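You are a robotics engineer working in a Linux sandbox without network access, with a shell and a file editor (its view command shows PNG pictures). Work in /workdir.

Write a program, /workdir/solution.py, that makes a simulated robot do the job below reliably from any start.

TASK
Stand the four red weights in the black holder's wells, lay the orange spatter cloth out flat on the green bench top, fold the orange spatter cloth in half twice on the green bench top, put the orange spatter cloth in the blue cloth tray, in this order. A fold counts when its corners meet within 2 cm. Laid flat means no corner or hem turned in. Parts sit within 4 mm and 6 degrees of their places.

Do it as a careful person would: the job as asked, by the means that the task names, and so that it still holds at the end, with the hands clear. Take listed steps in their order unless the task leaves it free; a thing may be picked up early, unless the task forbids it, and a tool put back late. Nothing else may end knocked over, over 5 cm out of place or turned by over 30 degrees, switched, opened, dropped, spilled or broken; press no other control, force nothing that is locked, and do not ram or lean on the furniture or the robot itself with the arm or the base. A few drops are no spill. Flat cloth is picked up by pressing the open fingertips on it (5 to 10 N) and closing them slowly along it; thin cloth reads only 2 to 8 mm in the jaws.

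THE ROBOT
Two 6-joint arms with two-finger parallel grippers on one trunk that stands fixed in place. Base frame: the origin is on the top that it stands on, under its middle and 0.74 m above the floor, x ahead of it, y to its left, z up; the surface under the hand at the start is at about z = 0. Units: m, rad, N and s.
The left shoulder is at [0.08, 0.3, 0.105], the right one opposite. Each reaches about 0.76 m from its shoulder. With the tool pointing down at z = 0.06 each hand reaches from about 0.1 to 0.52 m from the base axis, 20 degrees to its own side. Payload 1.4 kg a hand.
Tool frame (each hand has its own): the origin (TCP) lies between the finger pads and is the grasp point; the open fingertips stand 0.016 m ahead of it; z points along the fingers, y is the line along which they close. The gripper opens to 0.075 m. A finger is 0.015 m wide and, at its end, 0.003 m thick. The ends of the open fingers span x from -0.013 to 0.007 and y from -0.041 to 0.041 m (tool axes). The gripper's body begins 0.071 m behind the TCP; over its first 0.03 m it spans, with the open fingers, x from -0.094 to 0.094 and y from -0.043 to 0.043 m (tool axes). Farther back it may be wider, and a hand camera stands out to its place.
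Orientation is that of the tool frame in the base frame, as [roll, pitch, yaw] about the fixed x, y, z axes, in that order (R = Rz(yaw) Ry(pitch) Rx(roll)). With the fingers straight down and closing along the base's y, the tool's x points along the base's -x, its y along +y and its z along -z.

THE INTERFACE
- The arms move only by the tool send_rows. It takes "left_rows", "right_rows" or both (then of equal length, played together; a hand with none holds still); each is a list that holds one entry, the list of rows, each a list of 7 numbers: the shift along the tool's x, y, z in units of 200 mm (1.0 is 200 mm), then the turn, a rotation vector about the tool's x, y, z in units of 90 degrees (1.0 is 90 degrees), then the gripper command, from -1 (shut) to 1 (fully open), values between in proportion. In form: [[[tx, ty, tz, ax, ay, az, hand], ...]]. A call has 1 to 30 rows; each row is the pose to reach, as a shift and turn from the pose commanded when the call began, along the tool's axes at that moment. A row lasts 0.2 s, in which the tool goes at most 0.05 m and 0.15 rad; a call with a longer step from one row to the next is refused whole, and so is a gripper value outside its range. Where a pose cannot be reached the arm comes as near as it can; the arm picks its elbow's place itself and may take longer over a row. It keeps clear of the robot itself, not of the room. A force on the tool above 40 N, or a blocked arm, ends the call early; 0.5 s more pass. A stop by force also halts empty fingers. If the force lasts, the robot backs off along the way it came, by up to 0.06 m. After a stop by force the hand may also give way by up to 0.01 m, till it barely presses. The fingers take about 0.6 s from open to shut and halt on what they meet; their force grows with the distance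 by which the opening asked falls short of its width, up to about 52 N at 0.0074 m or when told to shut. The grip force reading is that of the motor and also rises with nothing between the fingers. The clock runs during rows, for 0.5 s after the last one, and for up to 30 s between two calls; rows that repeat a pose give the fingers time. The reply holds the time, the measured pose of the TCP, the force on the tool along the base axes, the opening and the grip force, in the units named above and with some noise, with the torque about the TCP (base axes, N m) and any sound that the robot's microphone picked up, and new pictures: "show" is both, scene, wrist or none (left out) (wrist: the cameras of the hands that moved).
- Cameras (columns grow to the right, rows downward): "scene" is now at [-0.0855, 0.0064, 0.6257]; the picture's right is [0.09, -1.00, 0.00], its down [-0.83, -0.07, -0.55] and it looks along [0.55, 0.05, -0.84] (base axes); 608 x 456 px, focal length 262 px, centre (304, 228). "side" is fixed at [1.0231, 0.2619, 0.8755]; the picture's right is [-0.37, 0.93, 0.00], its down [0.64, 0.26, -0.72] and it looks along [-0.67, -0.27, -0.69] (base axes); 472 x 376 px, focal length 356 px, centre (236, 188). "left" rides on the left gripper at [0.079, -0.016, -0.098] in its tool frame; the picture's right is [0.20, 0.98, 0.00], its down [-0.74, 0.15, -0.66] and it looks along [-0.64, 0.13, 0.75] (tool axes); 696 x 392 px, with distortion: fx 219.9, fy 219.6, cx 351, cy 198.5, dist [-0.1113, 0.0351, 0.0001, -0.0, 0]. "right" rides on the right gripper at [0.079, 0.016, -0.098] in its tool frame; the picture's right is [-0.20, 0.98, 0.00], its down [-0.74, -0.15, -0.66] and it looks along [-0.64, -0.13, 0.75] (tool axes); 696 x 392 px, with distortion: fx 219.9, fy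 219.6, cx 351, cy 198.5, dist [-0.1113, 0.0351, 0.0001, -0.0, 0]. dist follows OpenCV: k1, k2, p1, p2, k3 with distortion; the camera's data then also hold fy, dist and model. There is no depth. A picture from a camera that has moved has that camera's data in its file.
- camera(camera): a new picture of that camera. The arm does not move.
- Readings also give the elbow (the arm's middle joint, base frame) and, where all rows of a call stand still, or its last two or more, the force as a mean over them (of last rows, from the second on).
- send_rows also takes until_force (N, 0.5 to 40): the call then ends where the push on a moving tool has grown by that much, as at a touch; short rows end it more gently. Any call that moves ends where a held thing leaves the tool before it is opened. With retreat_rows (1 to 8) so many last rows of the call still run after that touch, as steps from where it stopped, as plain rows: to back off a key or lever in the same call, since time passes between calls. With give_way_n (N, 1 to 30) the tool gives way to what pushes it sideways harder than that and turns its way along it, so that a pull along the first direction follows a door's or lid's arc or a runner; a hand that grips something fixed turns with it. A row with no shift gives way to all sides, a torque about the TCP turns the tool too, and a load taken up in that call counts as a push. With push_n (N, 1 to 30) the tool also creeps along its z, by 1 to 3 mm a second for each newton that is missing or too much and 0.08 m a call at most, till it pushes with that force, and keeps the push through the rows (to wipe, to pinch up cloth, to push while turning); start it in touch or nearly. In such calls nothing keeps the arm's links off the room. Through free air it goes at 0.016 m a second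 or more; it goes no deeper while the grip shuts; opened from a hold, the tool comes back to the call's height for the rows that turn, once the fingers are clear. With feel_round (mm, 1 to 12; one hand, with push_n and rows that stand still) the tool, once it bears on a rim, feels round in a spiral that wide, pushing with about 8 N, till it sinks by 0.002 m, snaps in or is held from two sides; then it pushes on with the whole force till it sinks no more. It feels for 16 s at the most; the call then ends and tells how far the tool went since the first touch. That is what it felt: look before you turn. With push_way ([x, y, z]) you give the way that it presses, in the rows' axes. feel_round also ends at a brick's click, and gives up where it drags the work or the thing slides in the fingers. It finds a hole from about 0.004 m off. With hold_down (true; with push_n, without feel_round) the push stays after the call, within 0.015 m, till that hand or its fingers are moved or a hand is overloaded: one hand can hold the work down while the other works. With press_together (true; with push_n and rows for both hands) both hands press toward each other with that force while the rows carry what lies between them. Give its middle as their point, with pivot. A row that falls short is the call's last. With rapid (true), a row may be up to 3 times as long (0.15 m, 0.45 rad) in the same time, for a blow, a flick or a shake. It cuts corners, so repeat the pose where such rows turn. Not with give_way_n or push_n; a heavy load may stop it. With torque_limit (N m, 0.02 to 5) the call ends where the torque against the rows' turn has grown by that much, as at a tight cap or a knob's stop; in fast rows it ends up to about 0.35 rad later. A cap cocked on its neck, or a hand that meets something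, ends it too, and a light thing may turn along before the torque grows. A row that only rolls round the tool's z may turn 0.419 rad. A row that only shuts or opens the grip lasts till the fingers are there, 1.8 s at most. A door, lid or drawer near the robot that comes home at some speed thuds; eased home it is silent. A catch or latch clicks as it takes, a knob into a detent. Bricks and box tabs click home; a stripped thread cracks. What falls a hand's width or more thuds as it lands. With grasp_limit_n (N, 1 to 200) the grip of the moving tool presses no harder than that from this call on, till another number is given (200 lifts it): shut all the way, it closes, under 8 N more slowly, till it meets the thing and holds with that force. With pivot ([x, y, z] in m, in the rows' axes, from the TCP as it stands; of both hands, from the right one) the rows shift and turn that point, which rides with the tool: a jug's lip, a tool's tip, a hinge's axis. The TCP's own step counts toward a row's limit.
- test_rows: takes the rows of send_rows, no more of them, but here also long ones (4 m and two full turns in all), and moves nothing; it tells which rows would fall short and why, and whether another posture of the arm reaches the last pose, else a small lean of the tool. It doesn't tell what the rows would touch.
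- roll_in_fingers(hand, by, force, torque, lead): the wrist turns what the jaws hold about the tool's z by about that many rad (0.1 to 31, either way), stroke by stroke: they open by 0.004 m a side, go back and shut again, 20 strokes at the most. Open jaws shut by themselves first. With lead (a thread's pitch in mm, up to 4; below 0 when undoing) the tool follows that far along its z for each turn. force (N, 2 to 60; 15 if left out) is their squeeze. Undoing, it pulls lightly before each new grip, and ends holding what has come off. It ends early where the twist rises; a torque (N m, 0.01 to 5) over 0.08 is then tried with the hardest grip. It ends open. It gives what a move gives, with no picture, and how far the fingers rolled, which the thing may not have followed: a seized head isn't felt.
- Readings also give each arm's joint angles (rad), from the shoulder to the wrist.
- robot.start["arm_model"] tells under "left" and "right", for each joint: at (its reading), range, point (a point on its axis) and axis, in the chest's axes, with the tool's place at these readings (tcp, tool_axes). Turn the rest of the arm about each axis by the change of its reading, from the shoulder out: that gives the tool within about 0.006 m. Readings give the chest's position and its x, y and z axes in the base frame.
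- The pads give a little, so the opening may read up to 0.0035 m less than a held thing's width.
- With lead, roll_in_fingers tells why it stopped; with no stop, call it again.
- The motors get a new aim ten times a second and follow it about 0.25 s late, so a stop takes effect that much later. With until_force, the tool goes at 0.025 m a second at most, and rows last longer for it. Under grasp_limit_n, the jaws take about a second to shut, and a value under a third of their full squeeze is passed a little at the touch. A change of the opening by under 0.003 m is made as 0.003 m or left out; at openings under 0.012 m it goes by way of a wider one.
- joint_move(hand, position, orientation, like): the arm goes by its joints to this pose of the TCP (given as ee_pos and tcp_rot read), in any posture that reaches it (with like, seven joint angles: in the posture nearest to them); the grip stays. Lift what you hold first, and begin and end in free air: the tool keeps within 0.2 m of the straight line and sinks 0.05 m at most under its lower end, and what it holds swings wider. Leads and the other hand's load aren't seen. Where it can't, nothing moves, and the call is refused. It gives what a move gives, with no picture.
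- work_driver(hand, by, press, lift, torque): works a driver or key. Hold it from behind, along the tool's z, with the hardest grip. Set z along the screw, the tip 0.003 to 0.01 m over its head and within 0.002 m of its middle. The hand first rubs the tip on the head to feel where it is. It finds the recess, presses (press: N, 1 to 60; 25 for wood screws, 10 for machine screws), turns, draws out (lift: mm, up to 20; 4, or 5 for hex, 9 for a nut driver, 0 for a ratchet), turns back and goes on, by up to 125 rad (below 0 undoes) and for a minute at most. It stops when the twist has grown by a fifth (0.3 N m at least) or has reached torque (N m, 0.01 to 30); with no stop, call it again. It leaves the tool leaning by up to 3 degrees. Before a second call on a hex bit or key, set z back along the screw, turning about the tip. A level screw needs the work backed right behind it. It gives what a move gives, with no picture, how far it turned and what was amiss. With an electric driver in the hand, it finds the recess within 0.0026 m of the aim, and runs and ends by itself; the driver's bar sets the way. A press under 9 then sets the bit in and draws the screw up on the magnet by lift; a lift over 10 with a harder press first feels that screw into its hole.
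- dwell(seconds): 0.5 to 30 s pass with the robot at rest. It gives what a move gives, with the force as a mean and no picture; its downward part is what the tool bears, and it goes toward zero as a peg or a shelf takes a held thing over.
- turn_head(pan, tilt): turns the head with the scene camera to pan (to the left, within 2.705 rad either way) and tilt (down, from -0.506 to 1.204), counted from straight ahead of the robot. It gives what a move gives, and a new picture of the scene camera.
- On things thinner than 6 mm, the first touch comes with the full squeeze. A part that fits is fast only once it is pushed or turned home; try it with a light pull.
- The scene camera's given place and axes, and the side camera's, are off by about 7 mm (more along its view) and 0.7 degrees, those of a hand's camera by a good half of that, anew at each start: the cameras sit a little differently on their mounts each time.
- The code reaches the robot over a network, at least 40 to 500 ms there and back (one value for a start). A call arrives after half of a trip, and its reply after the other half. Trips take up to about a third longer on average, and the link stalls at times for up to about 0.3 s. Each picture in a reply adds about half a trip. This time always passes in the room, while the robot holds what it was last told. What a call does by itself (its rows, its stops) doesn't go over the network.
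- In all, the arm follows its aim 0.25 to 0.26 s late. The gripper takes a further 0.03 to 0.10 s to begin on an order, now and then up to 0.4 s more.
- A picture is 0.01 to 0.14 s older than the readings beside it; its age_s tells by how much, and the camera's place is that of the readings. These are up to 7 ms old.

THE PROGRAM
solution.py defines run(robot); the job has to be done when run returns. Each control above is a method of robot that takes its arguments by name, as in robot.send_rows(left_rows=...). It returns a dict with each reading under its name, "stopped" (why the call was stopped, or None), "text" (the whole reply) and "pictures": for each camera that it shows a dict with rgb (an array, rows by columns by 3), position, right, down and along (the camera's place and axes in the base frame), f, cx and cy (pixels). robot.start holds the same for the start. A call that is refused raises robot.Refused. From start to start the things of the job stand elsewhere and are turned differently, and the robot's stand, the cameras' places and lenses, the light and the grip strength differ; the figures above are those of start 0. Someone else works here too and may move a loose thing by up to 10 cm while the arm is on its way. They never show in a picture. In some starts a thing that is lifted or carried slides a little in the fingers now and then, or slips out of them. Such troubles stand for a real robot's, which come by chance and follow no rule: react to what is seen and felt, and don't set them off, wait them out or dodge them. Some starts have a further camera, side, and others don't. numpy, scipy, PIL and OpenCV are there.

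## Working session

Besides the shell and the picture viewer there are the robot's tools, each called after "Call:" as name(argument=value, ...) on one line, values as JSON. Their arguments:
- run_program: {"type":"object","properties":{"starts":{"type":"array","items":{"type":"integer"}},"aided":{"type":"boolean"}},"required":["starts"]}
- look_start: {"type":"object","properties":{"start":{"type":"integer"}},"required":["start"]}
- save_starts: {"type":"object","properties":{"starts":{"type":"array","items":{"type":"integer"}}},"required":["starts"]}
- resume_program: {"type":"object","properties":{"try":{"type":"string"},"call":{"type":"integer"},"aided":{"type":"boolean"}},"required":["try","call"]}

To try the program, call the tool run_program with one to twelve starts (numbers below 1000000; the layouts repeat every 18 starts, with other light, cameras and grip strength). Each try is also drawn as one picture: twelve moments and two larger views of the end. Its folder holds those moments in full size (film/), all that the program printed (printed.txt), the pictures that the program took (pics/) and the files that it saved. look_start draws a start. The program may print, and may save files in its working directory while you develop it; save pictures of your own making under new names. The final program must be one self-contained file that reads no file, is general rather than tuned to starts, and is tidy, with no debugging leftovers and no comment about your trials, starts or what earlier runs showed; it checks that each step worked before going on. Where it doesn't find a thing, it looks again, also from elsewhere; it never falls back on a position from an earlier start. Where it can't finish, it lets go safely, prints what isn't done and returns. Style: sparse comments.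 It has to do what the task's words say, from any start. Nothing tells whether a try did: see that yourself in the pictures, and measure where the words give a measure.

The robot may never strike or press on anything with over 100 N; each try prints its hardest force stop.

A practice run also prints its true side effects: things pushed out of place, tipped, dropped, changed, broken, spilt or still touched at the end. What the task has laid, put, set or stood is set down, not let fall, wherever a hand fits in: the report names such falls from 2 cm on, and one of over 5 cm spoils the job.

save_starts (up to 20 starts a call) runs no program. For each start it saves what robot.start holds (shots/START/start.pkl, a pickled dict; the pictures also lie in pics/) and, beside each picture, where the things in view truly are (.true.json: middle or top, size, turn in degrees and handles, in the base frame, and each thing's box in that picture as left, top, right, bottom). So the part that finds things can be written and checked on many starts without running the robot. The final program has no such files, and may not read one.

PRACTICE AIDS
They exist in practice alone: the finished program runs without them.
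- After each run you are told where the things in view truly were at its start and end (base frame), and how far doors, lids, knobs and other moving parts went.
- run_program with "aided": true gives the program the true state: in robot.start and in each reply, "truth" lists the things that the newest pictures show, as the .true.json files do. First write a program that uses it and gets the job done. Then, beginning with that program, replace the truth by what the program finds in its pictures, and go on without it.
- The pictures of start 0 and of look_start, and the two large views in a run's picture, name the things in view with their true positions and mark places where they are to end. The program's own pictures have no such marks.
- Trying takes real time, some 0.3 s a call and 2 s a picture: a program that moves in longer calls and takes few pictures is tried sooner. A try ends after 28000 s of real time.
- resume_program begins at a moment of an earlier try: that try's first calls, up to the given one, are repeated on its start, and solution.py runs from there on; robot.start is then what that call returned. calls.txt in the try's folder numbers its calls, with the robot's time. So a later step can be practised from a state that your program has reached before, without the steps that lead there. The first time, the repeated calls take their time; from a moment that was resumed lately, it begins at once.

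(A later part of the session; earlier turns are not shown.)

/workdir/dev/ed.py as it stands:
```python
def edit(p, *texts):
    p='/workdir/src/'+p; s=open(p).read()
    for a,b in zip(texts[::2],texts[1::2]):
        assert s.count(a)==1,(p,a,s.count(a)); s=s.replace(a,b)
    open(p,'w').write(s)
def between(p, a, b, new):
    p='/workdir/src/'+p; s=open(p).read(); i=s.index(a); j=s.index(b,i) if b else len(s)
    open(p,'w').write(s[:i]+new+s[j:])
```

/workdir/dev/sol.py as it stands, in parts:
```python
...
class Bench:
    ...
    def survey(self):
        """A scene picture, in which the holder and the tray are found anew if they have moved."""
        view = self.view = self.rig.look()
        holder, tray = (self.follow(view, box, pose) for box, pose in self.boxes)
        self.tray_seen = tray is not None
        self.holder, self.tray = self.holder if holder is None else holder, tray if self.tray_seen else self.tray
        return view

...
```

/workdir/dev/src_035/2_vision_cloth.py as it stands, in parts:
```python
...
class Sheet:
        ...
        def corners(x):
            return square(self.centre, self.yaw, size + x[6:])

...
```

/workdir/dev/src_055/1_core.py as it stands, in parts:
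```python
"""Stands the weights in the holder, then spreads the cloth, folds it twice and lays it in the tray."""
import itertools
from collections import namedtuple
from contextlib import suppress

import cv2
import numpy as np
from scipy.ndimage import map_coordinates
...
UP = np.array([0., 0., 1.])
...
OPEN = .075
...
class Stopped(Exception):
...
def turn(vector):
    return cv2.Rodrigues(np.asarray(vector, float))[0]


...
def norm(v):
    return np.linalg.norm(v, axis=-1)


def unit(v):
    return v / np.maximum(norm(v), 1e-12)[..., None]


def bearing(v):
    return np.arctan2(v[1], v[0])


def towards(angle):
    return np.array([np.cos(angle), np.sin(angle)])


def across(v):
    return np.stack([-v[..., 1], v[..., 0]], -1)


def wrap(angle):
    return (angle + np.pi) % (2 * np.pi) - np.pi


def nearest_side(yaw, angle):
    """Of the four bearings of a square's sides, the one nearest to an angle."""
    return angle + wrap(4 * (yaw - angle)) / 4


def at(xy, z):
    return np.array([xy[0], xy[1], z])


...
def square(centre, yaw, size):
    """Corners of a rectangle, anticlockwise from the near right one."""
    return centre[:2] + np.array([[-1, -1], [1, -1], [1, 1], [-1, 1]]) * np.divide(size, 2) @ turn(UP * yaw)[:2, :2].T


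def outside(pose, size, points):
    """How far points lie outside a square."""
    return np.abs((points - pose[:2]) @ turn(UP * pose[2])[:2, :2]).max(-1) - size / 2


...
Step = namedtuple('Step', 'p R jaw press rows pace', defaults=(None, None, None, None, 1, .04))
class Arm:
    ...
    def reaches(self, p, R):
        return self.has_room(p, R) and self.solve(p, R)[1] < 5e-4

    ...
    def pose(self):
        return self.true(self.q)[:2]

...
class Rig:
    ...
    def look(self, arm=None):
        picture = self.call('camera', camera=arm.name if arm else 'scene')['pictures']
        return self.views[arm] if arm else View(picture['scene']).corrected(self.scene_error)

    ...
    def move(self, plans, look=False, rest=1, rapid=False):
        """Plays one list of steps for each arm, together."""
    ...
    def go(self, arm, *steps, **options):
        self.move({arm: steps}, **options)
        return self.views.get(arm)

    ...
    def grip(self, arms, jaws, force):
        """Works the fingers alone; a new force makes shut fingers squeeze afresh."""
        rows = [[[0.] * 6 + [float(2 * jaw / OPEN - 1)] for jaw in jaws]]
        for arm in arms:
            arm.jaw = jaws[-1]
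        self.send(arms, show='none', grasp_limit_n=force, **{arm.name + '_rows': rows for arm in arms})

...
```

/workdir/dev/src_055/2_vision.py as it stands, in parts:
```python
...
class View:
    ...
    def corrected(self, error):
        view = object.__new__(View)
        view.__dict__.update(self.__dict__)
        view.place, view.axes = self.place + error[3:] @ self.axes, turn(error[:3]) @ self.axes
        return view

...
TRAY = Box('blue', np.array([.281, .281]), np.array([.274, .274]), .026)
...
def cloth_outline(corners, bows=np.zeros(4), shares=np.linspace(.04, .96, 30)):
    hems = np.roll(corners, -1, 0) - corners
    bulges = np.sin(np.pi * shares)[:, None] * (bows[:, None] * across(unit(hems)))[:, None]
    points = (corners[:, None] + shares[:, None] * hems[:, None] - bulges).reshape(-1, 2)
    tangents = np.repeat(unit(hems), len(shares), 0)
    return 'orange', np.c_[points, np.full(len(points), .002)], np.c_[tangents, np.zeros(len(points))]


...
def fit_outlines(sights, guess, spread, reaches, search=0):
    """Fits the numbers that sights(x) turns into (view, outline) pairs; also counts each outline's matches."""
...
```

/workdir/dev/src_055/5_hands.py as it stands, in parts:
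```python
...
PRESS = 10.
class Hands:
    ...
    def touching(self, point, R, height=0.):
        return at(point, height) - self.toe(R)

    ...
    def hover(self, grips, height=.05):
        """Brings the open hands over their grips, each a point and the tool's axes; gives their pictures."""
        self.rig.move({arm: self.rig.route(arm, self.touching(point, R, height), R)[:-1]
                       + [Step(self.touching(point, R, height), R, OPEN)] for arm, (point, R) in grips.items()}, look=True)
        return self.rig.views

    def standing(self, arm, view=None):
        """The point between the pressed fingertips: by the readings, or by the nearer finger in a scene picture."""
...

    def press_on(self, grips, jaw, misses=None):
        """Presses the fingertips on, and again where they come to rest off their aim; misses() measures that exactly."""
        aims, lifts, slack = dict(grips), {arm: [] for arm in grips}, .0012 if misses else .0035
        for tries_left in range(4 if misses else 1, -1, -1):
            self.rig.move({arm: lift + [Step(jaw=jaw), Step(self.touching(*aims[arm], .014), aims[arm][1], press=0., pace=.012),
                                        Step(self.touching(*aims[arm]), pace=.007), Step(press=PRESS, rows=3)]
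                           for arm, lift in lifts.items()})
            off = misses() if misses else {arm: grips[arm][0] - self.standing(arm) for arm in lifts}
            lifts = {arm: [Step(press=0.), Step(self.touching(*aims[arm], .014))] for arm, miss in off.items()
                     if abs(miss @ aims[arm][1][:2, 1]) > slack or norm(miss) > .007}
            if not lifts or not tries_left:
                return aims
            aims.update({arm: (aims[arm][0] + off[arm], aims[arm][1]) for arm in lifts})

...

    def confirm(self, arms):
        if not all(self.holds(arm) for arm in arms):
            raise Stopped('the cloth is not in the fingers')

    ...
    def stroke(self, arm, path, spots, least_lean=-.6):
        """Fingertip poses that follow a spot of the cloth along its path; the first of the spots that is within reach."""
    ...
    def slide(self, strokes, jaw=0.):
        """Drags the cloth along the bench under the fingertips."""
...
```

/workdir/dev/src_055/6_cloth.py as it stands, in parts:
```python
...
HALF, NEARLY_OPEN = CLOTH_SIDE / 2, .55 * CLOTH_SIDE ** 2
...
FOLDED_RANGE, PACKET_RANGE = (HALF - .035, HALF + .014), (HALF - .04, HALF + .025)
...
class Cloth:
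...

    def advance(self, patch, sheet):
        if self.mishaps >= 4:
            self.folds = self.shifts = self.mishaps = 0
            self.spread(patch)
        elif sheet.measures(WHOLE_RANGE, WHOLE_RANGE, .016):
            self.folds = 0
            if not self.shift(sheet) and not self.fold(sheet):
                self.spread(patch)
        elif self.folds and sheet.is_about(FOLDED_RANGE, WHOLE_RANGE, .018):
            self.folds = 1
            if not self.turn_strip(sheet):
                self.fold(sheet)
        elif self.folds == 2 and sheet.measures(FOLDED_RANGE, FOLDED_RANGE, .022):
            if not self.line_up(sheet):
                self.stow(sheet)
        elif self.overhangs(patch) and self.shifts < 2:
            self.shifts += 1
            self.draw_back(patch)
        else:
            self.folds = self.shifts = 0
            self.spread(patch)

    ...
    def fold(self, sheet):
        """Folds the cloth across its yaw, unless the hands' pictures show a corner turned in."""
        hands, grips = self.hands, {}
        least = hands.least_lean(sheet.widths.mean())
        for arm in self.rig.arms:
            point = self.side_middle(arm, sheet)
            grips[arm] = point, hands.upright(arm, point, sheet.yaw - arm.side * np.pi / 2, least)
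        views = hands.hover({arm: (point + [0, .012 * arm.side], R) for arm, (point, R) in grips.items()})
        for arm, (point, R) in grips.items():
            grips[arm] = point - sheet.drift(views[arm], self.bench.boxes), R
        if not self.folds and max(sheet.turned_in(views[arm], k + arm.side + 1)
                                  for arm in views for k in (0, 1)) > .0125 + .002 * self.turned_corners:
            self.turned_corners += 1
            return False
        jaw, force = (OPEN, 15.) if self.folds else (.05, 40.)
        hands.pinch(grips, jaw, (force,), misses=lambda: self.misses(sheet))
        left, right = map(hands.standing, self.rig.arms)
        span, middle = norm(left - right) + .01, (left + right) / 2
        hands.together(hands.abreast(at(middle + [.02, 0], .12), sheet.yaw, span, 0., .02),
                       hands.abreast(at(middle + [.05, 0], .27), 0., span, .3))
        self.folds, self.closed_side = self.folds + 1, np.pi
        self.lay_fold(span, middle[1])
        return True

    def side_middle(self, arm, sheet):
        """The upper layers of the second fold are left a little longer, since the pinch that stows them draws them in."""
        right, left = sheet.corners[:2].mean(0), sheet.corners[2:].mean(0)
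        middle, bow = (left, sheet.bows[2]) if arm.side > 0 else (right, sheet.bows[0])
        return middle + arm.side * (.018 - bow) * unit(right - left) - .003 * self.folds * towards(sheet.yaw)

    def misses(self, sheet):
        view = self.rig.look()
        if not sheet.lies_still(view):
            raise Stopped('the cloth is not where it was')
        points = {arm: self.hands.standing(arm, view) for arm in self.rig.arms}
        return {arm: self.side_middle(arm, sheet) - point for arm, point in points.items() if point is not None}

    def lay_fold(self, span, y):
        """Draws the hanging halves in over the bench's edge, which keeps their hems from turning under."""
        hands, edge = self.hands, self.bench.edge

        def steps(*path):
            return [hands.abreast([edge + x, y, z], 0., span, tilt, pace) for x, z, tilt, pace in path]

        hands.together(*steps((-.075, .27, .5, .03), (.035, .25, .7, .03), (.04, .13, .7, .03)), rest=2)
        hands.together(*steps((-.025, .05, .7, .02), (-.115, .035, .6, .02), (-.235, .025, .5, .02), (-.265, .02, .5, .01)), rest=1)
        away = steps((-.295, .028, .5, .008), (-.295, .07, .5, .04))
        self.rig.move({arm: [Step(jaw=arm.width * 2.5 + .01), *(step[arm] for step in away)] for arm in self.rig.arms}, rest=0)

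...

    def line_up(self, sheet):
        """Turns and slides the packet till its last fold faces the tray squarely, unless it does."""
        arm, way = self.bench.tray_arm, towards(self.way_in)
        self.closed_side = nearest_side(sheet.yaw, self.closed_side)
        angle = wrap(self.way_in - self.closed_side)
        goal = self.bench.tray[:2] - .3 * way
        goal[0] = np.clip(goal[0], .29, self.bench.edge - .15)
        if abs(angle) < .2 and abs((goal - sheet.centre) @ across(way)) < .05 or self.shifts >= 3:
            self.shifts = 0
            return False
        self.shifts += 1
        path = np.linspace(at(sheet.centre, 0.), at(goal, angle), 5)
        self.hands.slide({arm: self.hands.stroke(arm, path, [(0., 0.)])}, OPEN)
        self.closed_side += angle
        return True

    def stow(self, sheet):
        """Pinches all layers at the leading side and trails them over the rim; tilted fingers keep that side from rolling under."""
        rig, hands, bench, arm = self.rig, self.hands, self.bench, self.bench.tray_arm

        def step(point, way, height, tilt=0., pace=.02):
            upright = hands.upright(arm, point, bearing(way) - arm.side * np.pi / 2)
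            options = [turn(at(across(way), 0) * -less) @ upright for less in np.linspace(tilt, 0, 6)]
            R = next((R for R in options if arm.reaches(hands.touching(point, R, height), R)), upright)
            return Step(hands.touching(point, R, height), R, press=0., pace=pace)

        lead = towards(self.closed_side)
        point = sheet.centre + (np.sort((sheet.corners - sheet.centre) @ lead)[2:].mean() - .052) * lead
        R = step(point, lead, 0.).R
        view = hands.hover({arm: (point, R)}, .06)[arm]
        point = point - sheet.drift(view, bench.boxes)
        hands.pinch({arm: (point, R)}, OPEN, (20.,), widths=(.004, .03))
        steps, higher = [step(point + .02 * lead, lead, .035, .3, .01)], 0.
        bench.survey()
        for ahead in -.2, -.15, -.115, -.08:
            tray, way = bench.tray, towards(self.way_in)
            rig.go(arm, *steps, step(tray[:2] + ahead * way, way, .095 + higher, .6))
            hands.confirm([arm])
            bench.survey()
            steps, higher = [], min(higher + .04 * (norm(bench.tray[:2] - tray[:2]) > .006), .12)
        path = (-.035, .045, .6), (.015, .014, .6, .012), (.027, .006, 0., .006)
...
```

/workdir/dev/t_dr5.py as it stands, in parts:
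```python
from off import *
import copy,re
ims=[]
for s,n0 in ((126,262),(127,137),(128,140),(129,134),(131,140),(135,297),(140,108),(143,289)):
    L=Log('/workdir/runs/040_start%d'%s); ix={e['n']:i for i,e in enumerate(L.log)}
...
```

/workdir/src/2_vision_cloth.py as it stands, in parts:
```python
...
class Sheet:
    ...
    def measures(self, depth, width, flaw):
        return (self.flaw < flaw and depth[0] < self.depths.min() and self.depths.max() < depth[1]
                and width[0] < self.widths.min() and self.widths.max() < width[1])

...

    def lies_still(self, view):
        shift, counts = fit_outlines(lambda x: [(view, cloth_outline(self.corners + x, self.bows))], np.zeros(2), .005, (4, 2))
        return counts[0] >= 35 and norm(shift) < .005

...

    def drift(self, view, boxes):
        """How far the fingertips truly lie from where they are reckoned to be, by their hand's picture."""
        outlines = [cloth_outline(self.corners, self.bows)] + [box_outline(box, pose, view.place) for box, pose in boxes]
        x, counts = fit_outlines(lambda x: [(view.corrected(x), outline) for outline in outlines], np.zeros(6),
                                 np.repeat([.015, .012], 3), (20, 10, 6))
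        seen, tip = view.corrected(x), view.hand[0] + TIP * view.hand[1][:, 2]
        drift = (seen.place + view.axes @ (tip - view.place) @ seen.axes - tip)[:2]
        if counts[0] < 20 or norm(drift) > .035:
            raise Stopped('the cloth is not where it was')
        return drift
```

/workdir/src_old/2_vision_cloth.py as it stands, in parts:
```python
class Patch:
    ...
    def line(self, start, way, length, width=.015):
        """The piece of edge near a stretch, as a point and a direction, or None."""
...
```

```bash
cd /workdir/dev; cat > /tmp/p.py <<'E'
from ed import *
edit('1_core.py', 'import itertools\n', 'import copy\nimport itertools\n',
 '''        view = object.__new__(View) ''' if False else 'import cv2\n', 'import cv2\n')
edit('2_vision.py', '''        view = object.__new__(View)
        view.__dict__.update(self.__dict__)
''', '''        view = copy.copy(self)
''')
between('2_vision_cloth.py', '    def lies_still(', '    def drift(', '''    def gathered(self, view, length):
        """The sheet with its near and far hems drawn in, when about this length has been gathered between them."""
        inward = np.outer([1, -1, -1, 1], towards(self.yaw))

        def sights(x):
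            colour, *lines = cloth_outline(self.corners + x[:, None] * inward, self.bows)
            return [(view, (colour, *(line.reshape(4, -1, 3)[k] for line in lines))) for k in (1, 3)]

        x, counts = fit_outlines(sights, np.full(4, length / 2), .008, (4, 2, 2))
        if counts[0] < 6 or counts[1] < 15 or not length and np.abs(x[[0, 3]]).max() > .006:
            raise Stopped('the cloth is not where it was')
        sheet = copy.copy(self)
        sheet.corners = self.corners + bool(length) * x[:, None] * inward
        return sheet

''')
between('5_hands.py', '    def press_on(', '    def confirm(', '''    def press_on(self, aims, jaw):
        self.rig.move({arm: [Step(press=0.), Step(arm.goal[0] + .012 * UP)] * (arm.press > 0) + [
            Step(jaw=jaw), Step(self.touching(*aim, .012), aim[1], press=0., pace=.012),
            Step(self.touching(*aim), pace=.007), Step(press=PRESS, rows=3)] for arm, aim in aims.items()})

    def settle(self, aims, jaw, misses, slack, tries):
        """Presses on again with the hands that misses() finds off their places."""
        for _ in range(tries):
            off = {arm: (aims[arm][0] + miss, aims[arm][1]) for arm, miss in misses().items()
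                   if abs(miss @ aims[arm][1][:2, 1]) > slack or norm(miss) > .007}
            if not off:
                return
            aims.update(off)
            self.press_on(off, jaw)

    def work_jaws(self, aims, jaws, force=200.):
        try:
            self.rig.grip(aims, jaws, force)
        except Stopped:
            self.rig.move({arm: [Step(self.touching(*aim), aim[1], press=PRESS), Step(rows=3)] for arm, aim in aims.items()})

    def pinch(self, grips, jaw, forces=(40., 45.), widths=(.0003, .02), misses=None):
        """Gathers a ridge between the pressed fingertips, centred by misses() at first and again halfway, since fingers slip."""
        aims, opening = dict(grips), jaw
        self.press_on(aims, jaw)
        if misses:
            self.settle(aims, jaw, lambda: misses(0.), .002, 3)
            opening = .55 * jaw
            self.work_jaws(aims, np.linspace(jaw, opening, 6)[1:])
            self.settle(aims, opening, lambda: misses(jaw - opening), .0015, 3)
        else:
            self.settle(aims, jaw, lambda: {arm: grips[arm][0] - self.standing(arm) for arm in grips}, .0035, 1)
        self.work_jaws(aims, np.arange(.016, opening - .003, .007)[::-1])
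        for force in forces:
            self.work_jaws(aims, [0., 0.], force)
        if not all(widths[0] < arm.width < widths[1] for arm in grips):
            self.work_jaws(aims, [jaw / 2, jaw])
        self.rig.move({arm: [Step(press=0.), Step(self.touching(*aim, .025), pace=.012)] for arm, aim in aims.items()}, rest=0)
        for arm, (point, R) in grips.items():
            self.roll[arm] = wrap(bearing(-R[:, 0]) - arm.heading(point))
        self.confirm(grips)

''')
edit('6_cloth.py', '''misses=lambda: self.misses(sheet))''', '''(.0003, .008), lambda gathered: self.misses(sheet, gathered))''')
between('6_cloth.py', '    def side_middle(', '    def lay_fold(', '''    def side_middle(self, arm, sheet):
        """Doubled cloth is pinched a little beyond its middle, since the far half gains length as it is laid down."""
        right, left = sheet.corners[:2].mean(0), sheet.corners[2:].mean(0)
        middle, bow = (left, sheet.bows[2]) if arm.side > 0 else (right, sheet.bows[0])
        return middle + arm.side * (.018 - bow) * unit(right - left) + .0015 * self.folds * towards(sheet.yaw)

    def misses(self, sheet, gathered):
        """How far the fingertips stand from the middle between the hems; once they have gathered cloth, only lengthwise."""
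        view, way = self.rig.look(), towards(sheet.yaw)
        sheet = sheet.gathered(view, gathered)
        points = {arm: self.hands.standing(arm, view) for arm in self.rig.arms}
        misses = {arm: self.side_middle(arm, sheet) - point for arm, point in points.items() if point is not None}
        return {arm: miss @ way * way if gathered else miss for arm, miss in misses.items()}

''')
between('6_cloth.py', '    def line_up(', None, '''    def line_up(self, sheet):
        """Turns and slides the packet till its last fold faces the tray squarely, unless it does."""
        bench, arm, way = self.bench, self.bench.tray_arm, towards(self.way_in)
        angle, options = wrap(self.way_in - self.closed_side), []
        for back, aside in itertools.product((.3, .33, .36), (0., .03, .06)):
            goal = bench.tray[:2] - back * way
            goal[0] = np.clip(goal[0], .24, bench.edge - .14)
            path = np.linspace(at(sheet.centre, 0.), at(goal, angle), 7)
            path[:, 1] -= arm.side * aside * np.sin(np.linspace(0, np.pi, 7))
            room = min(bench.room(cloth_outline(square(pose, pose[2] + sheet.yaw, HALF + .015))[1][:, :2]) for pose in path[1:])
            options.append((back + aside - 20 * min(room, .005), path))
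        paths = [path for _, path in sorted(options, key=lambda option: option[0])]
        off = paths[0][-1, :2] - sheet.centre
        if abs(angle) < .15 and abs(off @ across(way)) < .03 and abs(off @ way) < .07 or self.shifts >= 3:
            self.shifts = 0
            return False
        self.shifts += 1
        self.hands.slide({arm: next(filter(None, (self.hands.stroke(arm, path, [(0., 0.)]) for path in paths)), None)}, OPEN)
        self.closed_side += angle
        return True

    def stow(self, sheet):
        """Draws the packet in by its last fold, which wraps all layers; a ridge along the pull keeps them from shifting."""
        rig, hands, bench, arm = self.rig, self.hands, self.bench, self.bench.tray_arm
        lead, way = towards(self.closed_side), towards(self.way_in)
        front = sheet.corners[np.argsort(sheet.corners @ lead)[2:]].mean(0)
        point, inside = front - .022 * lead, self.is_at_tray(sheet)
        skew = self.hauling_skew((point, self.closed_side), *((bench.tray[:2] + ahead * way, self.way_in) for ahead in (-.15, .082)))

        def step(point, heading, height, tilt=0., pace=.02):
            upright = hands.upright(arm, point, heading + skew)
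            options = [turn(at(across(towards(heading)), 0) * -less) @ upright for less in np.linspace(tilt, 0, 4)]
            R = next((R for R in options if arm.reaches(hands.touching(point, R, height), R)), upright)
            return Step(hands.touching(point, R, height), R, press=0., pace=pace)

        def steps_in(*path):
            return [step(bench.tray[:2] + ahead * towards(self.way_in), self.way_in, *rest) for ahead, *rest in path]

        R = step(point, self.closed_side, 0.).R
        view = hands.hover({arm: (point, R)}, .06)[arm]
        point = point - sheet.drift(view, bench.boxes)
        hands.pinch({arm: (point, R)}, OPEN, (20.,))
        steps, higher = [step(point + .01 * lead, self.closed_side, .05, .2, .01)], 0.
        for ahead in () if inside else (-.16, -.11, -.04):
            tray = bench.tray
            rig.go(arm, *steps, *steps_in((ahead, .075 + higher, .3)))
            hands.confirm([arm])
            bench.survey()
            steps, higher = [], min(higher + .03 * (norm(bench.tray[:2] - tray[:2]) > .006), .09)
        rig.go(arm, *steps, *steps_in((.045, .05, .3), (.074, .02, .1), (.082, .006, 0., .006)), Step(press=7., rows=2))
        hands.confirm([arm])
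        rig.grip([arm], np.linspace(.012, OPEN, 5), 200.)
        rig.go(arm, Step(press=0.), Step(arm.goal[0] + .06 * UP, pace=.015))
        self.closed_side = self.way_in

    def hauling_skew(self, *poses):
        """The least turn of the hand against the pull, forwards or backwards, that lets it reach each point and heading."""
        for skew, flip in itertools.product(sorted(np.arange(-.6, .65, .1), key=abs), (0., np.pi)):
            with suppress(Stopped):
                for point, heading in poses:
                    self.hands.upright(self.bench.tray_arm, point, heading + skew + flip)
                return skew + flip
        raise Stopped('out of reach')

    def is_at_tray(self, sheet):
        return outside(self.bench.tray, TRAY.top[0], sheet.centre) < 0
''')
edit('6_cloth.py', '''        elif self.folds == 2 and sheet.measures(FOLDED_RANGE, FOLDED_RANGE, .022):
            if not self.line_up(sheet):
                self.stow(sheet)
''', '''        elif self.folds == 2 and self.is_packet(sheet):
            self.closed_side = nearest_side(sheet.yaw, self.closed_side)
            if self.is_at_tray(sheet) or not self.line_up(sheet):
                self.stow(sheet)
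''', '''    def advance(self, patch, sheet):''', '''    def is_packet(self, sheet):
        if self.is_at_tray(sheet):
            return sheet.measures(PACKET_RANGE, PACKET_RANGE, .025)
        return sheet.measures(FOLDED_RANGE, FOLDED_RANGE, .022)

    def advance(self, patch, sheet):''')
E
PYTHONPATH=. python3 /tmp/p.py; ./build.sh; cat t_all.py; python3 sum.py '055*' | cut -c1-200 | head -120
```

```text
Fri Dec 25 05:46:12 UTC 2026
"""reach of all cloth steps on all layouts, against a fake robot"""
from t_gap import *
from lay import LAY
import time
L=Log('/workdir/runs/032_start4'); rig=L.rig
for a in rig.arms: a.error[:]=0
worst=[0]
def call(name,**kw):
    for a in rig.arms: a.q=a.goal_q; a.width=W[0]
    rig.views={a:None for a in rig.arms}
    return {'stopped':None}
W=[.0025]
rig.call=call
_c=Arm.command
def command(self,p,R,press):
    worst[0]=max(worst[0],self.solve(p,R,self.goal_q,.03)[1]); r=_c(self,p,R,press); Q[self.name].append(self.goal_q); return r
Q={'left':[],'right':[]}; G=[(1,0)]
_m=Rig.move
def move(s,plans,*a,**k):
    for v in Q.values(): v.clear()
    _m(s,plans,*a,**k)
    if len(plans)==2: G[0]=min([G[0]]+[gap(rig,a,b) for a,b in zip(Q['left'],Q['right'])])
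Rig.move=move
Arm.command=command
class S:
    def __init__(s,c,yaw,size):
        s.centre=np.array(c[:2]); s.yaw=yaw; s.corners=square(s.centre,s.yaw,size); s.bows=np.zeros(4); s.depths=np.full(2,size[0]); s.widths=np.full(2,size[1])
    def drift(s,*a): return np.zeros(2)
    def turned_in(s,*a): return 0
Cloth.misses=lambda s,sheet:{}
last=[0]; _s=Hands.stroke; info=['']
def stroke(s,arm,path,spots,*a):
    last[0]=path; P=_s(s,arm,path,spots,*a)
    if P:
        sp=(P[0][0]-path[0][:2])@turn(UP*path[0][2])[:2,:2]
        info[0]+=' %s(%.0f,%.0f)h%.1f..%.1f l%.1f'%(arm.name[0],*(1000*sp),bearing(-P[0][1][:,0]),bearing(-P[-1][1][:,0]),max(np.arccos(-R[2,2]) for _,R in P))
    else: info[0]+=' x'
    return P
Hands.stroke=stroke
for k in map(int,sys.argv[1:]) if sys.argv[1:] else range(18):
    b=Bench(rig); b.holder,b.tray,b.edge=np.array(LAY[k]['holder']),np.array(LAY[k]['tray']),LAY[k]['far']-.005; b.holder_arm,b.tray_arm=rig.right,rig.left; b.survey=lambda:None
    for a in rig.arms: a.obstacles=b.obstacles
    c=Cloth(rig,b); out=['%d'%k]; t=time.time()
    def do(n,f):
        rig.park(*rig.arms); worst[0]=0; info[0]=''; G[0]=(1,0)
        try: f(); out.append(n+info[0]+(' gap %.3f%s'%G[0] if G[0][0]<.135 else '')+(' MISS %.3f'%worst[0] if worst[0]>.002 else ''))
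        except Stopped as e: out.append(n+' !'+str(e))
    W[0]=.0025
    do('back',lambda:c.draw(at(c.place+[.1,0],0),at(c.place-[.015,0],0)))
    do('F1',lambda:c.fold(S(c.place,0,(.41,.41))))
    do('turn',lambda:c.turn_strip(S([b.edge-.175,c.place[1]],0,(.205,.415))))
    P=last[0]; out.append('room %.3f'%min(b.room(cloth_outline(square(p,p[2],(.41,.205)))[1][:,:2]) for p in P)); c.shifts=0
    do('F2',lambda:c.fold(S(P[-1],0,(.41,.205))))
    do('line',lambda:c.line_up(S([b.edge-.175,P[-1][1]],0,(.205,.205))))
    P=last[0]; W[0]=.011; s=S(P[-1],nearest_side(P[-1][2],0),(.205,.205))
    do('stow',lambda:(c.line_up(s) and print('again'),c.stow(s)))
    print(' | '.join(out),'%.0fs'%(time.time()-t),flush=True)
== 55_start156
53/148s d154/131 w261/279 f47 a18 tip end 0.50 apex 0.36 LAY [270-320] [250-288]
102/291s d355/293 w372/416 f9 a77 back [250-288] slide
106/310s d413/414 w406/401 f7 a99 fold
128/364s d211/212 w420/418 f4 a52 (6 8) turn_strip slide
133/390s d417/416 w208/207 f4 a50 (7 8) turn_strip fold
153/439s d209/221 w210/203 f5 a26 (max 27) tip end 0.45 end 0.50 apex 0.36 LAY [326-1000] !the cloth has not opened!
233/677s d230/261 w249/312 f96 a24 tip end 0.50 apex 0.39 LAY [290-308] [268-294]
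287/827s d331/280 w408/407 f20 a74
== 55_start157
52/130s d292/262 w142/173 f80 a19 tip end 0.50 apex 0.34 LAY [360-1000] [330-568] [314-550] !the cloth has not opened!
113/304s d260/264 w259/306 f91 a30 tip end 0.37 end !the cloth is not where it was! 0.50 apex 0.33 LAY [272-464] [250-428] [230-316]
193/510s d319/378 w303/347 f76 a62 back [228-314] slide !left hand out of reach, approached as far as the arm can!
200/531s d396/413 w397/390 f72 a89 hem !the cloth is not in the fingers!
213/564s d383/392 w412/393 f78 a89 back [178-240] slide
217/580s d410/411 w414/394 f71 a94 hem 0.38 LAY [326-426] [304-400] [288-358]
241/643s d249/293 w354/335 f18 a54 back [310-364] slide
245/663s d384/419 w360/379 f89 a78 tip end 0.50 apex 0.41 LAY [254-280]
291/777s d348/305 w413/411 f6 a81 back [258-282] slide
295/795s d413/415 w413/408 f7 a102 fold
313/838s d210/211 w417/419 f5 a52 (2 11)
== 55_start158
56/135s d125/130 w238/283 f50 a18 tip end 0.50 apex 0.37 LAY [256-266]
102/254s d333/325 w397/412 f8 a80 back [260-266] slide
106/273s d411/414 w408/406 f8 a100 fold
130/325s d209/210 w417/418 f4 a51 (8 10) turn_strip slide
136/349s d417/412 w205/208 f5 a50 (8 9) turn_strip fold
156/394s d209/203 w210/202 f7 a25 (max 19) line_up slide
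162/416s d209/206 w211/211 f5 a25 (max 20) line_up stow !row 8 (left hand): the held thing left the tool; the !
183/454s d217/203 w212/203 f14 a24 (max 61) line_up slide
187/471s d211/205 w197/195 f14 a23 (max 64) line_up slide
191/491s d215/206 w173/174 f13 a22 (max 60) line_up !out of reach! slide !out of reach!
193/494s d215/206 w173/174 f14 a22 (max 60) line_up stow !row 8 (left hand): the held thing left the tool; the ! !out of reach!
205/520s d205/193 w181/188 f13 a22 (max 58) line_up !out of reach! slide !out of reach!
207/522s d205/193 w181/188 f18 a22 (max 58) line_up !out of reach! slide !out of reach!
209/524s d205/193 w181/188 f18 a22 (max 58) tip end !out of reach! !right hand out of reach, approached as far as the arm can! !right hand out of reach, approached as far as the arm can! !right hand o
257/661s d212/260 w151/143 f43 a18 (32 78) tip end !out of reach! 0.30 end !out of reach! 0.38 end !out of reach! !row 2 (left hand): the held thing left the tool; the ! !row 7 (left hand): the held t
330/864s d278/248 w150/181 f82 a21
== 55_start159
53/140s d180/184 w341/251 f57 a24 tip end 0.49 apex 0.38 LAY [262-334] [242-310]
105/290s d371/280 w395/371 f28 a69 back [248-320] slide
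109/309s d418/409 w404/385 f38 a96 tip end 0.49 apex 0.37 LAY [258-284]
157/439s d346/298 w405/413 f17 a78 back [262-286] slide
161/458s d418/415 w411/405 f28 a100 hem 0.36 LAY [252-254]
177/500s d340/337 w410/415 f4 a83 back [254-258] slide
181/518s d419/415 w411/407 f5 a101 fold
199/565s d209/212 w423/416 f10 a52 (12 19) turn_strip slide
204/590s d418/421 w207/209 f10 a52 (12 17) turn_strip fold !row 8 (left hand): the held thing left the tool; the !
225/646s d205/220 w208/200 f7 a26 (max 33) tip end 0.50 apex 0.38 LAY [248-280]
270/770s d353/317 w364/329 f8 a69 back [250-274] slide
274/789s d413/423 w392/322 f9 a88 tip end 0.50 apex !the cloth is not in the fingers! 0.39 LAY [270-280]
332/949s d307/327 w407/410 f9 a78
== 55_start160
57/140s d145/135 w275/305 f38 a20 tip end 0.50 apex 0.39 LAY [260-320] [248-324]
112/288s d370/299 w365/310 f33 a62 back [248-320] slide
116/306s d417/420 w379/339 f33 a85 tip end 0.50 apex 0.38 LAY [266-286]
167/443s d302/332 w406/415 f7 a78 back [270-288] slide
171/461s d413/418 w410/408 f5 a101 fold
189/504s d209/212 w418/418 f5 a52 (3 4) turn_strip slide
194/528s d418/416 w207/208 f3 a51 (4 4) turn_strip fold
214/580s d203/218 w225/203 f15 a26 (max 38) tip !row 3 (left hand): the held thing left the tool; the ! end 0.45 end 0.49 apex 0.33 LAY [278-292]
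281/755s d305/321 w371/380 f11 a69 back [278-288] slide
285/773s d416/412 w419/369 f12 a95 hem !row 16 (left hand): the held thing left the tool; the!
301/824s d257/261 w174/124 f46 a17 (28 88)
== 55_start161
54/132s d293/301 w144/132 f43 a19 tip end 0.48 apex 0.29 !these are not neighbouring corners!
104/270s d197/212 w262/282 f47 a30 (70 83) tip !row 3 (left hand): the held thing left the tool; the ! end !the cloth is not in the fingers! 0.45 end 0.49 apex 0.34 LAY [252-290]
192/479s d349/283 w357/338 f14 a67 back [256-296] slide
196/496s d417/413 w371/348 f19 a86 tip end 0.49 apex 0.34 LAY [246-290]
243/615s d353/274 w406/410 f18 a74 back [256-298] slide
247/633s d413/410 w406/411 f13 a99 fold
267/677s d206/208 w424/409 f10 a51 (19 21) turn_strip slide
272/702s d414/414 w201/205 f8 a50 (18 20) turn_strip fold !the cloth is not where it was!
282/725s d411/412 w204/205 f7 a50 (18 19) turn_strip fold !row 8 (left hand): the held thing left the tool; the !
309/780s d216/213 w206/203 f11 a27 (max 37) line_up slide
314/801s d209/179 w214/225 f12 a27 (max 36)
== 55_start162
54/145s d119/119 w332/278 f38 a19 tip end 0.49 apex 0.40 LAY [280-382] [262-374]
107/290s d351/278 w380/337 f71 a58 back [276-360] slide
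111/310s d415/398 w413/391 f10 a97 hem 0.37 LAY [264-280]
128/355s d306/336 w411/413 f5 a79 back [264-284] slide
132/373s d414/415 w416/406 f6 a100 fold
148/415s d209/208 w421/418 f6 a51 (7 9) turn_strip slide
153/440s d422/412 w206/209 f6 a51 (6 8) turn_strip fold
171/487s d247/265 w244/202 f60 a29 (18 87) tip end 0.50 apex 0.38 LAY [262-304]
217/624s d337/273 w351/411 f18 a71 back [262-300] slide
221/643s d416/414 w412/395 f9 a98 fold
237/686s d209/201 w418/414 f5 a51 (2 6) turn_strip slide
242/711s d418/415 w202/208 f4 a51 (2 7) turn_strip fold
260/757s d210/208 w211/207 f7 a25 (max 12) line_up slide
265/779s d206/203 w208/216 f7 a25 (max 12) line_up stow
284/816s d212/202 w211/212 f12 a24 (max 33)
== 55_start163
52/136s d135/152 w263/298 f37 a20 tip end !row 2 (right hand): the held thing left the tool; the! 0.49 apex !row 2 (right hand): the held thing left the tool; the! 0.36 LAY [306-332] [296-314]
111/281s d298/264 w385/399 f14 a66 back [302-324] slide
115/301s d413/404 w417/402 f25 a97 hem 0.36 LAY [250-258]
132/343s d331/339 w411/414 f8 a84 back [254-260] slide
136/360s d416/416 w414/415 f11 a103 fold hem 0.36 LAY [246-252]
155/411s d332/349 w411/414 f10 a85 back [248-256] slide
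159/428s d415/417 w415/416 f12 a103 fold
183/482s d212/214 w418/417 f5 a52 (3 22) turn_strip slide
188/506s d418/413 w208/210 f10 a52 (3 21) turn_strip fold
212/564s d204/213 w219/205 f5 a26 (max 27) tip end 0.42 end 0.48 apex 0.40 LAY [280-378] [264-336]
288/757s d258/346 w367/326 f20 a60 back [274-344] slide
292/777s d419/418 w420/341 f41 a90 hem 0.37 LAY [258-292]
310/820s d274/343 w411/425 f14 a77
== 55_start164
55/138s d263/273 w157/124 f28 a20 tip end 0.50 apex 0.39 LAY [260-298]
101/250s d349/278 w408/414 f5 a77 back [264-306] slide
105/268s d417/416 w413/405 f5 a101 fold
129/320s d211/212 w419/420 f6 a51 (2 4) turn_strip slide
134/343s d420/417 w209/208 f5 a51 (2 5) turn_strip fold
152/385s d212/209 w212/207 f6 a26 (max 11) line_up slide
156/404s d214/212 w215/209 f6 a26 (max 12) line_up stow !row 8 (left hand): the held thing left the tool; the !
177/438s d214/224 w217/203 f58 a22 (max 26) tip !row 3 (left hand): the held thing left the tool; the ! end !out of reach! !row 3 (right hand): the held thing left the tool; the! 0.26 end 0.23 !right 
234/594s d136/125 w197/175 f34 a15 (max 90) tip end !right hand out of reach, approached as far as the arm can! !right hand out of reach, approached as far as the arm can! !right hand out of reach, ap
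311/790s d276/322 w402/393 f26 a72 back [280-310] slide
315/807s d410/412 w410/385 f26 a97
== 55_start165
86/214s d143/137 w275/308 f28 a19 tip end 0.50 apex 0.36 LAY [240-292] [220-264]
```

```bash
cd /workdir; wc -l src/*.py; cat src/5_hands.py
```

```text
  357 src/1_core.py
  272 src/2_vision.py
   93 src/2_vision_cloth.py
  164 src/3_setup.py
  284 src/4_weights.py
  201 src/5_hands.py
  433 src/6_cloth.py
   22 src/7_main.py
 1826 total


# ---------------------------------------------------------------- handling cloth

PRESS = 10.


class Hands:
    """Pinching, carrying and letting go of cloth."""

    def __init__(self, rig):
        self.rig = rig
        self.roll = {}
        self.twist = {}  # a held corner: from the way in which the cloth leaves the fingers to the hand's heading

    @staticmethod
    def holds(arm):
        return arm.jaw == 0 and arm.width > .0002

    @staticmethod
    def toe(R):
        """The lowest point of the fingers' ends, from the TCP."""
        return R @ [.001 - .006 * np.clip(R[2, 0] / .08, -1, 1), 0., TIP]

    def touching(self, point, R, height=0.):
        return at(point, height) - self.toe(R)

    def can_touch(self, arm, point, R):
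        clear = min(norm(point), norm(point - arm.base)) > .155 and norm(point - self.rig.other(arm).base) > .19
        return clear and all(arm.reaches(self.touching(point, R, height), R) for height in (0., .04))

    def stance(self, arm, point, wanted, slack):
        """Cost and axes of a hand of about this heading, with both fingertips on the bench and some reach to spare."""
        options = []
        for heading in wanted + np.arange(-slack, slack + .01, .15):
            outward = np.cos(heading - arm.heading(point))
            if outward > -.4:
                options += [(abs(heading - wanted) + .6 * abs(lean) + .1 * (1 - outward) + .5 * (not spare), spare, heading,
                             lean * np.sign(outward)) for lean in np.arange(-.4, .75, .1) for spare in (0., .025)]
        for cost, spare, heading, lean in sorted(options):
            R = tool(heading, lean)
            if self.can_touch(arm, point + spare * unit(point - arm.base), R) and self.can_touch(arm, point, R):
                return cost, R
        return np.inf, None

    def upright(self, arm, point, heading, least=-.6):
        """The least leaning axes with which the fingertips touch a point."""
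        for lean in sorted(np.arange(least, .75, .1), key=abs):
            if self.can_touch(arm, point, tool(heading, lean)):
                return tool(heading, lean)
        raise Stopped('out of reach')

    @staticmethod
    def nearest_axes(arm, p, roll):
        """The tool's axes at p with the least lean and about this roll."""
        leans = np.arange(-.6, 1.9, .07)
        leans = leans[np.argsort(np.abs(leans - max(0., 3 * p[2] - .35) - .01))]
        for wanted in (roll, np.copysign(1.1, roll)):
            for lean in leans:
                R = tool(arm.heading(p), lean, wanted)
                if arm.reaches(p, R):
                    return R
        return tool(arm.heading(p), np.clip(3 * p[2] + .5, 0, 1.4), np.clip(roll, -1.4, 1.4))

    def hover(self, grips, height=.05):
        """Brings the open hands over their grips, each a point and the tool's axes; gives their pictures."""
        self.rig.move({arm: self.rig.route(arm, self.touching(point, R, height), R)[:-1]
                       + [Step(self.touching(point, R, height), R, OPEN)] for arm, (point, R) in grips.items()}, look=True)
        return self.rig.views

    def standing(self, arm, view=None):
        """The point between the pressed fingertips: by the readings, or by the nearer finger in a scene picture."""
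        p, R = arm.pose
        point, way = (p + self.toe(R))[:2], unit(R[:2, 1]) * np.sign(R[0, 1])
        if view is None:
            return point
        toe = find_toe(view, point - (arm.jaw / 2 + .003) * way, way)
        return None if toe is None else toe + (arm.jaw / 2 + .004) * way

    def press_on(self, aims, jaw):
        self.rig.move({arm: [Step(press=0.), Step(arm.goal[0] + .012 * UP)] * (arm.press > 0) + [
            Step(jaw=jaw), Step(self.touching(*aim, .012), aim[1], press=0., pace=.012),
            Step(self.touching(*aim), pace=.007), Step(press=PRESS, rows=3)] for arm, aim in aims.items()})

    def settle(self, aims, jaw, misses, slack, tries):
        """Presses on again with the hands that misses() finds off their places."""
        for _ in range(tries):
            off = {arm: (aims[arm][0] + miss, aims[arm][1]) for arm, miss in misses().items()
                   if abs(miss @ aims[arm][1][:2, 1]) > slack or norm(miss) > .007}
            if not off:
                return
            aims.update(off)
            self.press_on(off, jaw)

    def work_jaws(self, aims, jaws, force=200.):
        try:
            self.rig.grip(aims, jaws, force)
        except Stopped:
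            self.rig.move({arm: [Step(self.touching(*aim), aim[1], press=PRESS), Step(rows=3)] for arm, aim in aims.items()})

    def pinch(self, grips, jaw, forces=(40., 45.), widths=(.0003, .02), misses=None):
        """Gathers a ridge between the pressed fingertips, centred by misses() at first and again halfway, since fingers slip."""
        aims, opening = dict(grips), jaw
        self.press_on(aims, jaw)
        if misses:
            self.settle(aims, jaw, lambda: misses(0.), .002, 3)
            opening = .55 * jaw
            self.work_jaws(aims, np.linspace(jaw, opening, 6)[1:])
            self.settle(aims, opening, lambda: misses(jaw - opening), .0015, 3)
        else:
            self.settle(aims, jaw, lambda: {arm: grips[arm][0] - self.standing(arm) for arm in grips}, .0035, 1)
        self.work_jaws(aims, np.arange(.016, opening - .003, .007)[::-1])
        for force in forces:
            self.work_jaws(aims, [0., 0.], force)
        if not all(widths[0] < arm.width < widths[1] for arm in grips):
            self.work_jaws(aims, [jaw / 2, jaw])
        self.rig.move({arm: [Step(press=0.), Step(self.touching(*aim, .025), pace=.012)] for arm, aim in aims.items()}, rest=0)
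        for arm, (point, R) in grips.items():
            self.roll[arm] = wrap(bearing(-R[:, 0]) - arm.heading(point))
        self.confirm(grips)

    def confirm(self, arms):
        if not all(self.holds(arm) for arm in arms):
            raise Stopped('the cloth is not in the fingers')

    def carry(self, *legs, pace=.035, rest=0, rapid=False):
        """Each leg gives each arm a place, and the bearing in which the cloth leaves its fingers there, or None."""
        plans = {arm: [] for arm in legs[0]}
        for goals in legs:
            starts = {arm: (steps[-1].p if steps else arm.goal[0], self.roll[arm]) for arm, steps in plans.items()}
            shares = np.linspace(0, 1, 2 + int(max(norm(goals[arm][0] - starts[arm][0]) for arm in goals) / .07))[1:]
            for arm, (goal, body) in goals.items():
                start, roll = starts[arm]
                if body is not None:
                    self.roll[arm] = np.clip(wrap(body + self.twist[arm] - arm.heading(goal)), -1.6, 1.6)
                path = [(start + share * (goal - start), roll + share * (self.roll[arm] - roll)) for share in shares]
                plans[arm] += [Step(p, self.nearest_axes(arm, p, roll), press=0., pace=pace) for p, roll in path]
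        self.rig.move(plans, rest=rest, rapid=rapid)
        self.confirm(plans)

    def carry_both(self, path, y, span, behind=0., **options):
        """Takes two corners abreast along a path of x and z."""
        self.carry(*({arm: (np.array([x, y + arm.side * span / 2, z]), -arm.side * (np.pi / 2 + behind))
                      for arm in self.rig.arms} for x, z in path), **options)

    def stretch(self, x, y, z):
        """Draws the hands apart until the cloth holds them back, but not so far as to skew it; gives their distance."""
        left, right = self.rig.arms
        span = np.clip(norm(left.pose[0] - right.pose[0]) - .03, .2, .45)
        self.carry_both([(x, z)], y, span)
        while span < .505:
            span = min(span + .03, .505)
            self.carry_both([(x, z)], y, span, pace=.012, rest=1)
            if span - norm(left.pose[0] - right.pose[0]) > .017:
                break
        return norm(left.pose[0] - right.pose[0])

    @staticmethod
    def least_lean(span):
        """Hands that are close together lean apart."""
        return .37 if span < .25 else -.5

    def abreast(self, centre, yaw, span, tilt, pace=.03):
        """Steps for two hands that hold a fold across the yaw, with their fingers tilted towards it."""
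        steps, line, least = {}, -across(towards(yaw)), self.least_lean(span)
        changes = sorted(itertools.product(np.arange(-.8, .85, .1), np.arange(least, least + 1.05, .1)),
                         key=lambda change: abs(change[0]) + 1.5 * abs(change[1]))
        for arm in self.rig.arms:
            p = np.array(centre) - at(arm.side * span / 2 * line, 0)
            options = [turn(at(line, 0) * (tilt + more)) @ tool(bearing(line * arm.side), lean) for more, lean in changes]
            steps[arm] = Step(p, next((R for R in options if arm.reaches(p, R)), options[0]), press=0., pace=pace)
        return steps

    def together(self, *steps, rest=0):
        self.rig.move({arm: [step[arm] for step in steps] for arm in self.rig.arms}, rest=rest)
        self.confirm(self.rig.arms)

    def let_go(self, *arms):
        self.rig.move({arm: [Step(jaw=.055, rows=4), Step(arm.goal[0] + .04 * UP - .04 * arm.goal[1][:, 2])] for arm in arms},
                      rest=0)

    def stroke(self, arm, path, spots, least_lean=-.6):
        """Fingertip poses that follow a spot of the cloth along its path; the first of the spots that is within reach."""
        for spot, swivel in itertools.product(spots, (0., .5, -.5, 1., -1., 1.5, -1.5)):
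            points = np.array([pose[:2] + turn(UP * pose[2])[:2, :2] @ spot for pose in path])
            headings = path[:, 2] - path[:, 2].mean() + arm.heading(points.mean(0)) * min(1., np.ptp(path[:, 2])) + swivel
            with suppress(Stopped):
                return [(point, self.upright(arm, point, heading, least_lean)) for point, heading in zip(points, headings)]
        return None

    def slide(self, strokes, jaw=0.):
        """Drags the cloth along the bench under the fingertips."""
        if not all(strokes.values()):
            raise Stopped('out of reach')
        plans = {}
        for arm, poses in strokes.items():
            plans[arm] = self.rig.route(arm, self.touching(*poses[0], .04), poses[0][1]) + [
                Step(jaw=jaw, rows=2), Step(self.touching(*poses[0]), pace=.01), Step(press=5., rows=2),
                *(Step(self.touching(*pose), pose[1], pace=.012) for pose in poses[1:]),
                Step(rows=2), Step(press=0.), Step(self.touching(*poses[-1], .04), pace=.02), Step(jaw=max(jaw, .02))]
        self.rig.move(plans, rest=0)
```

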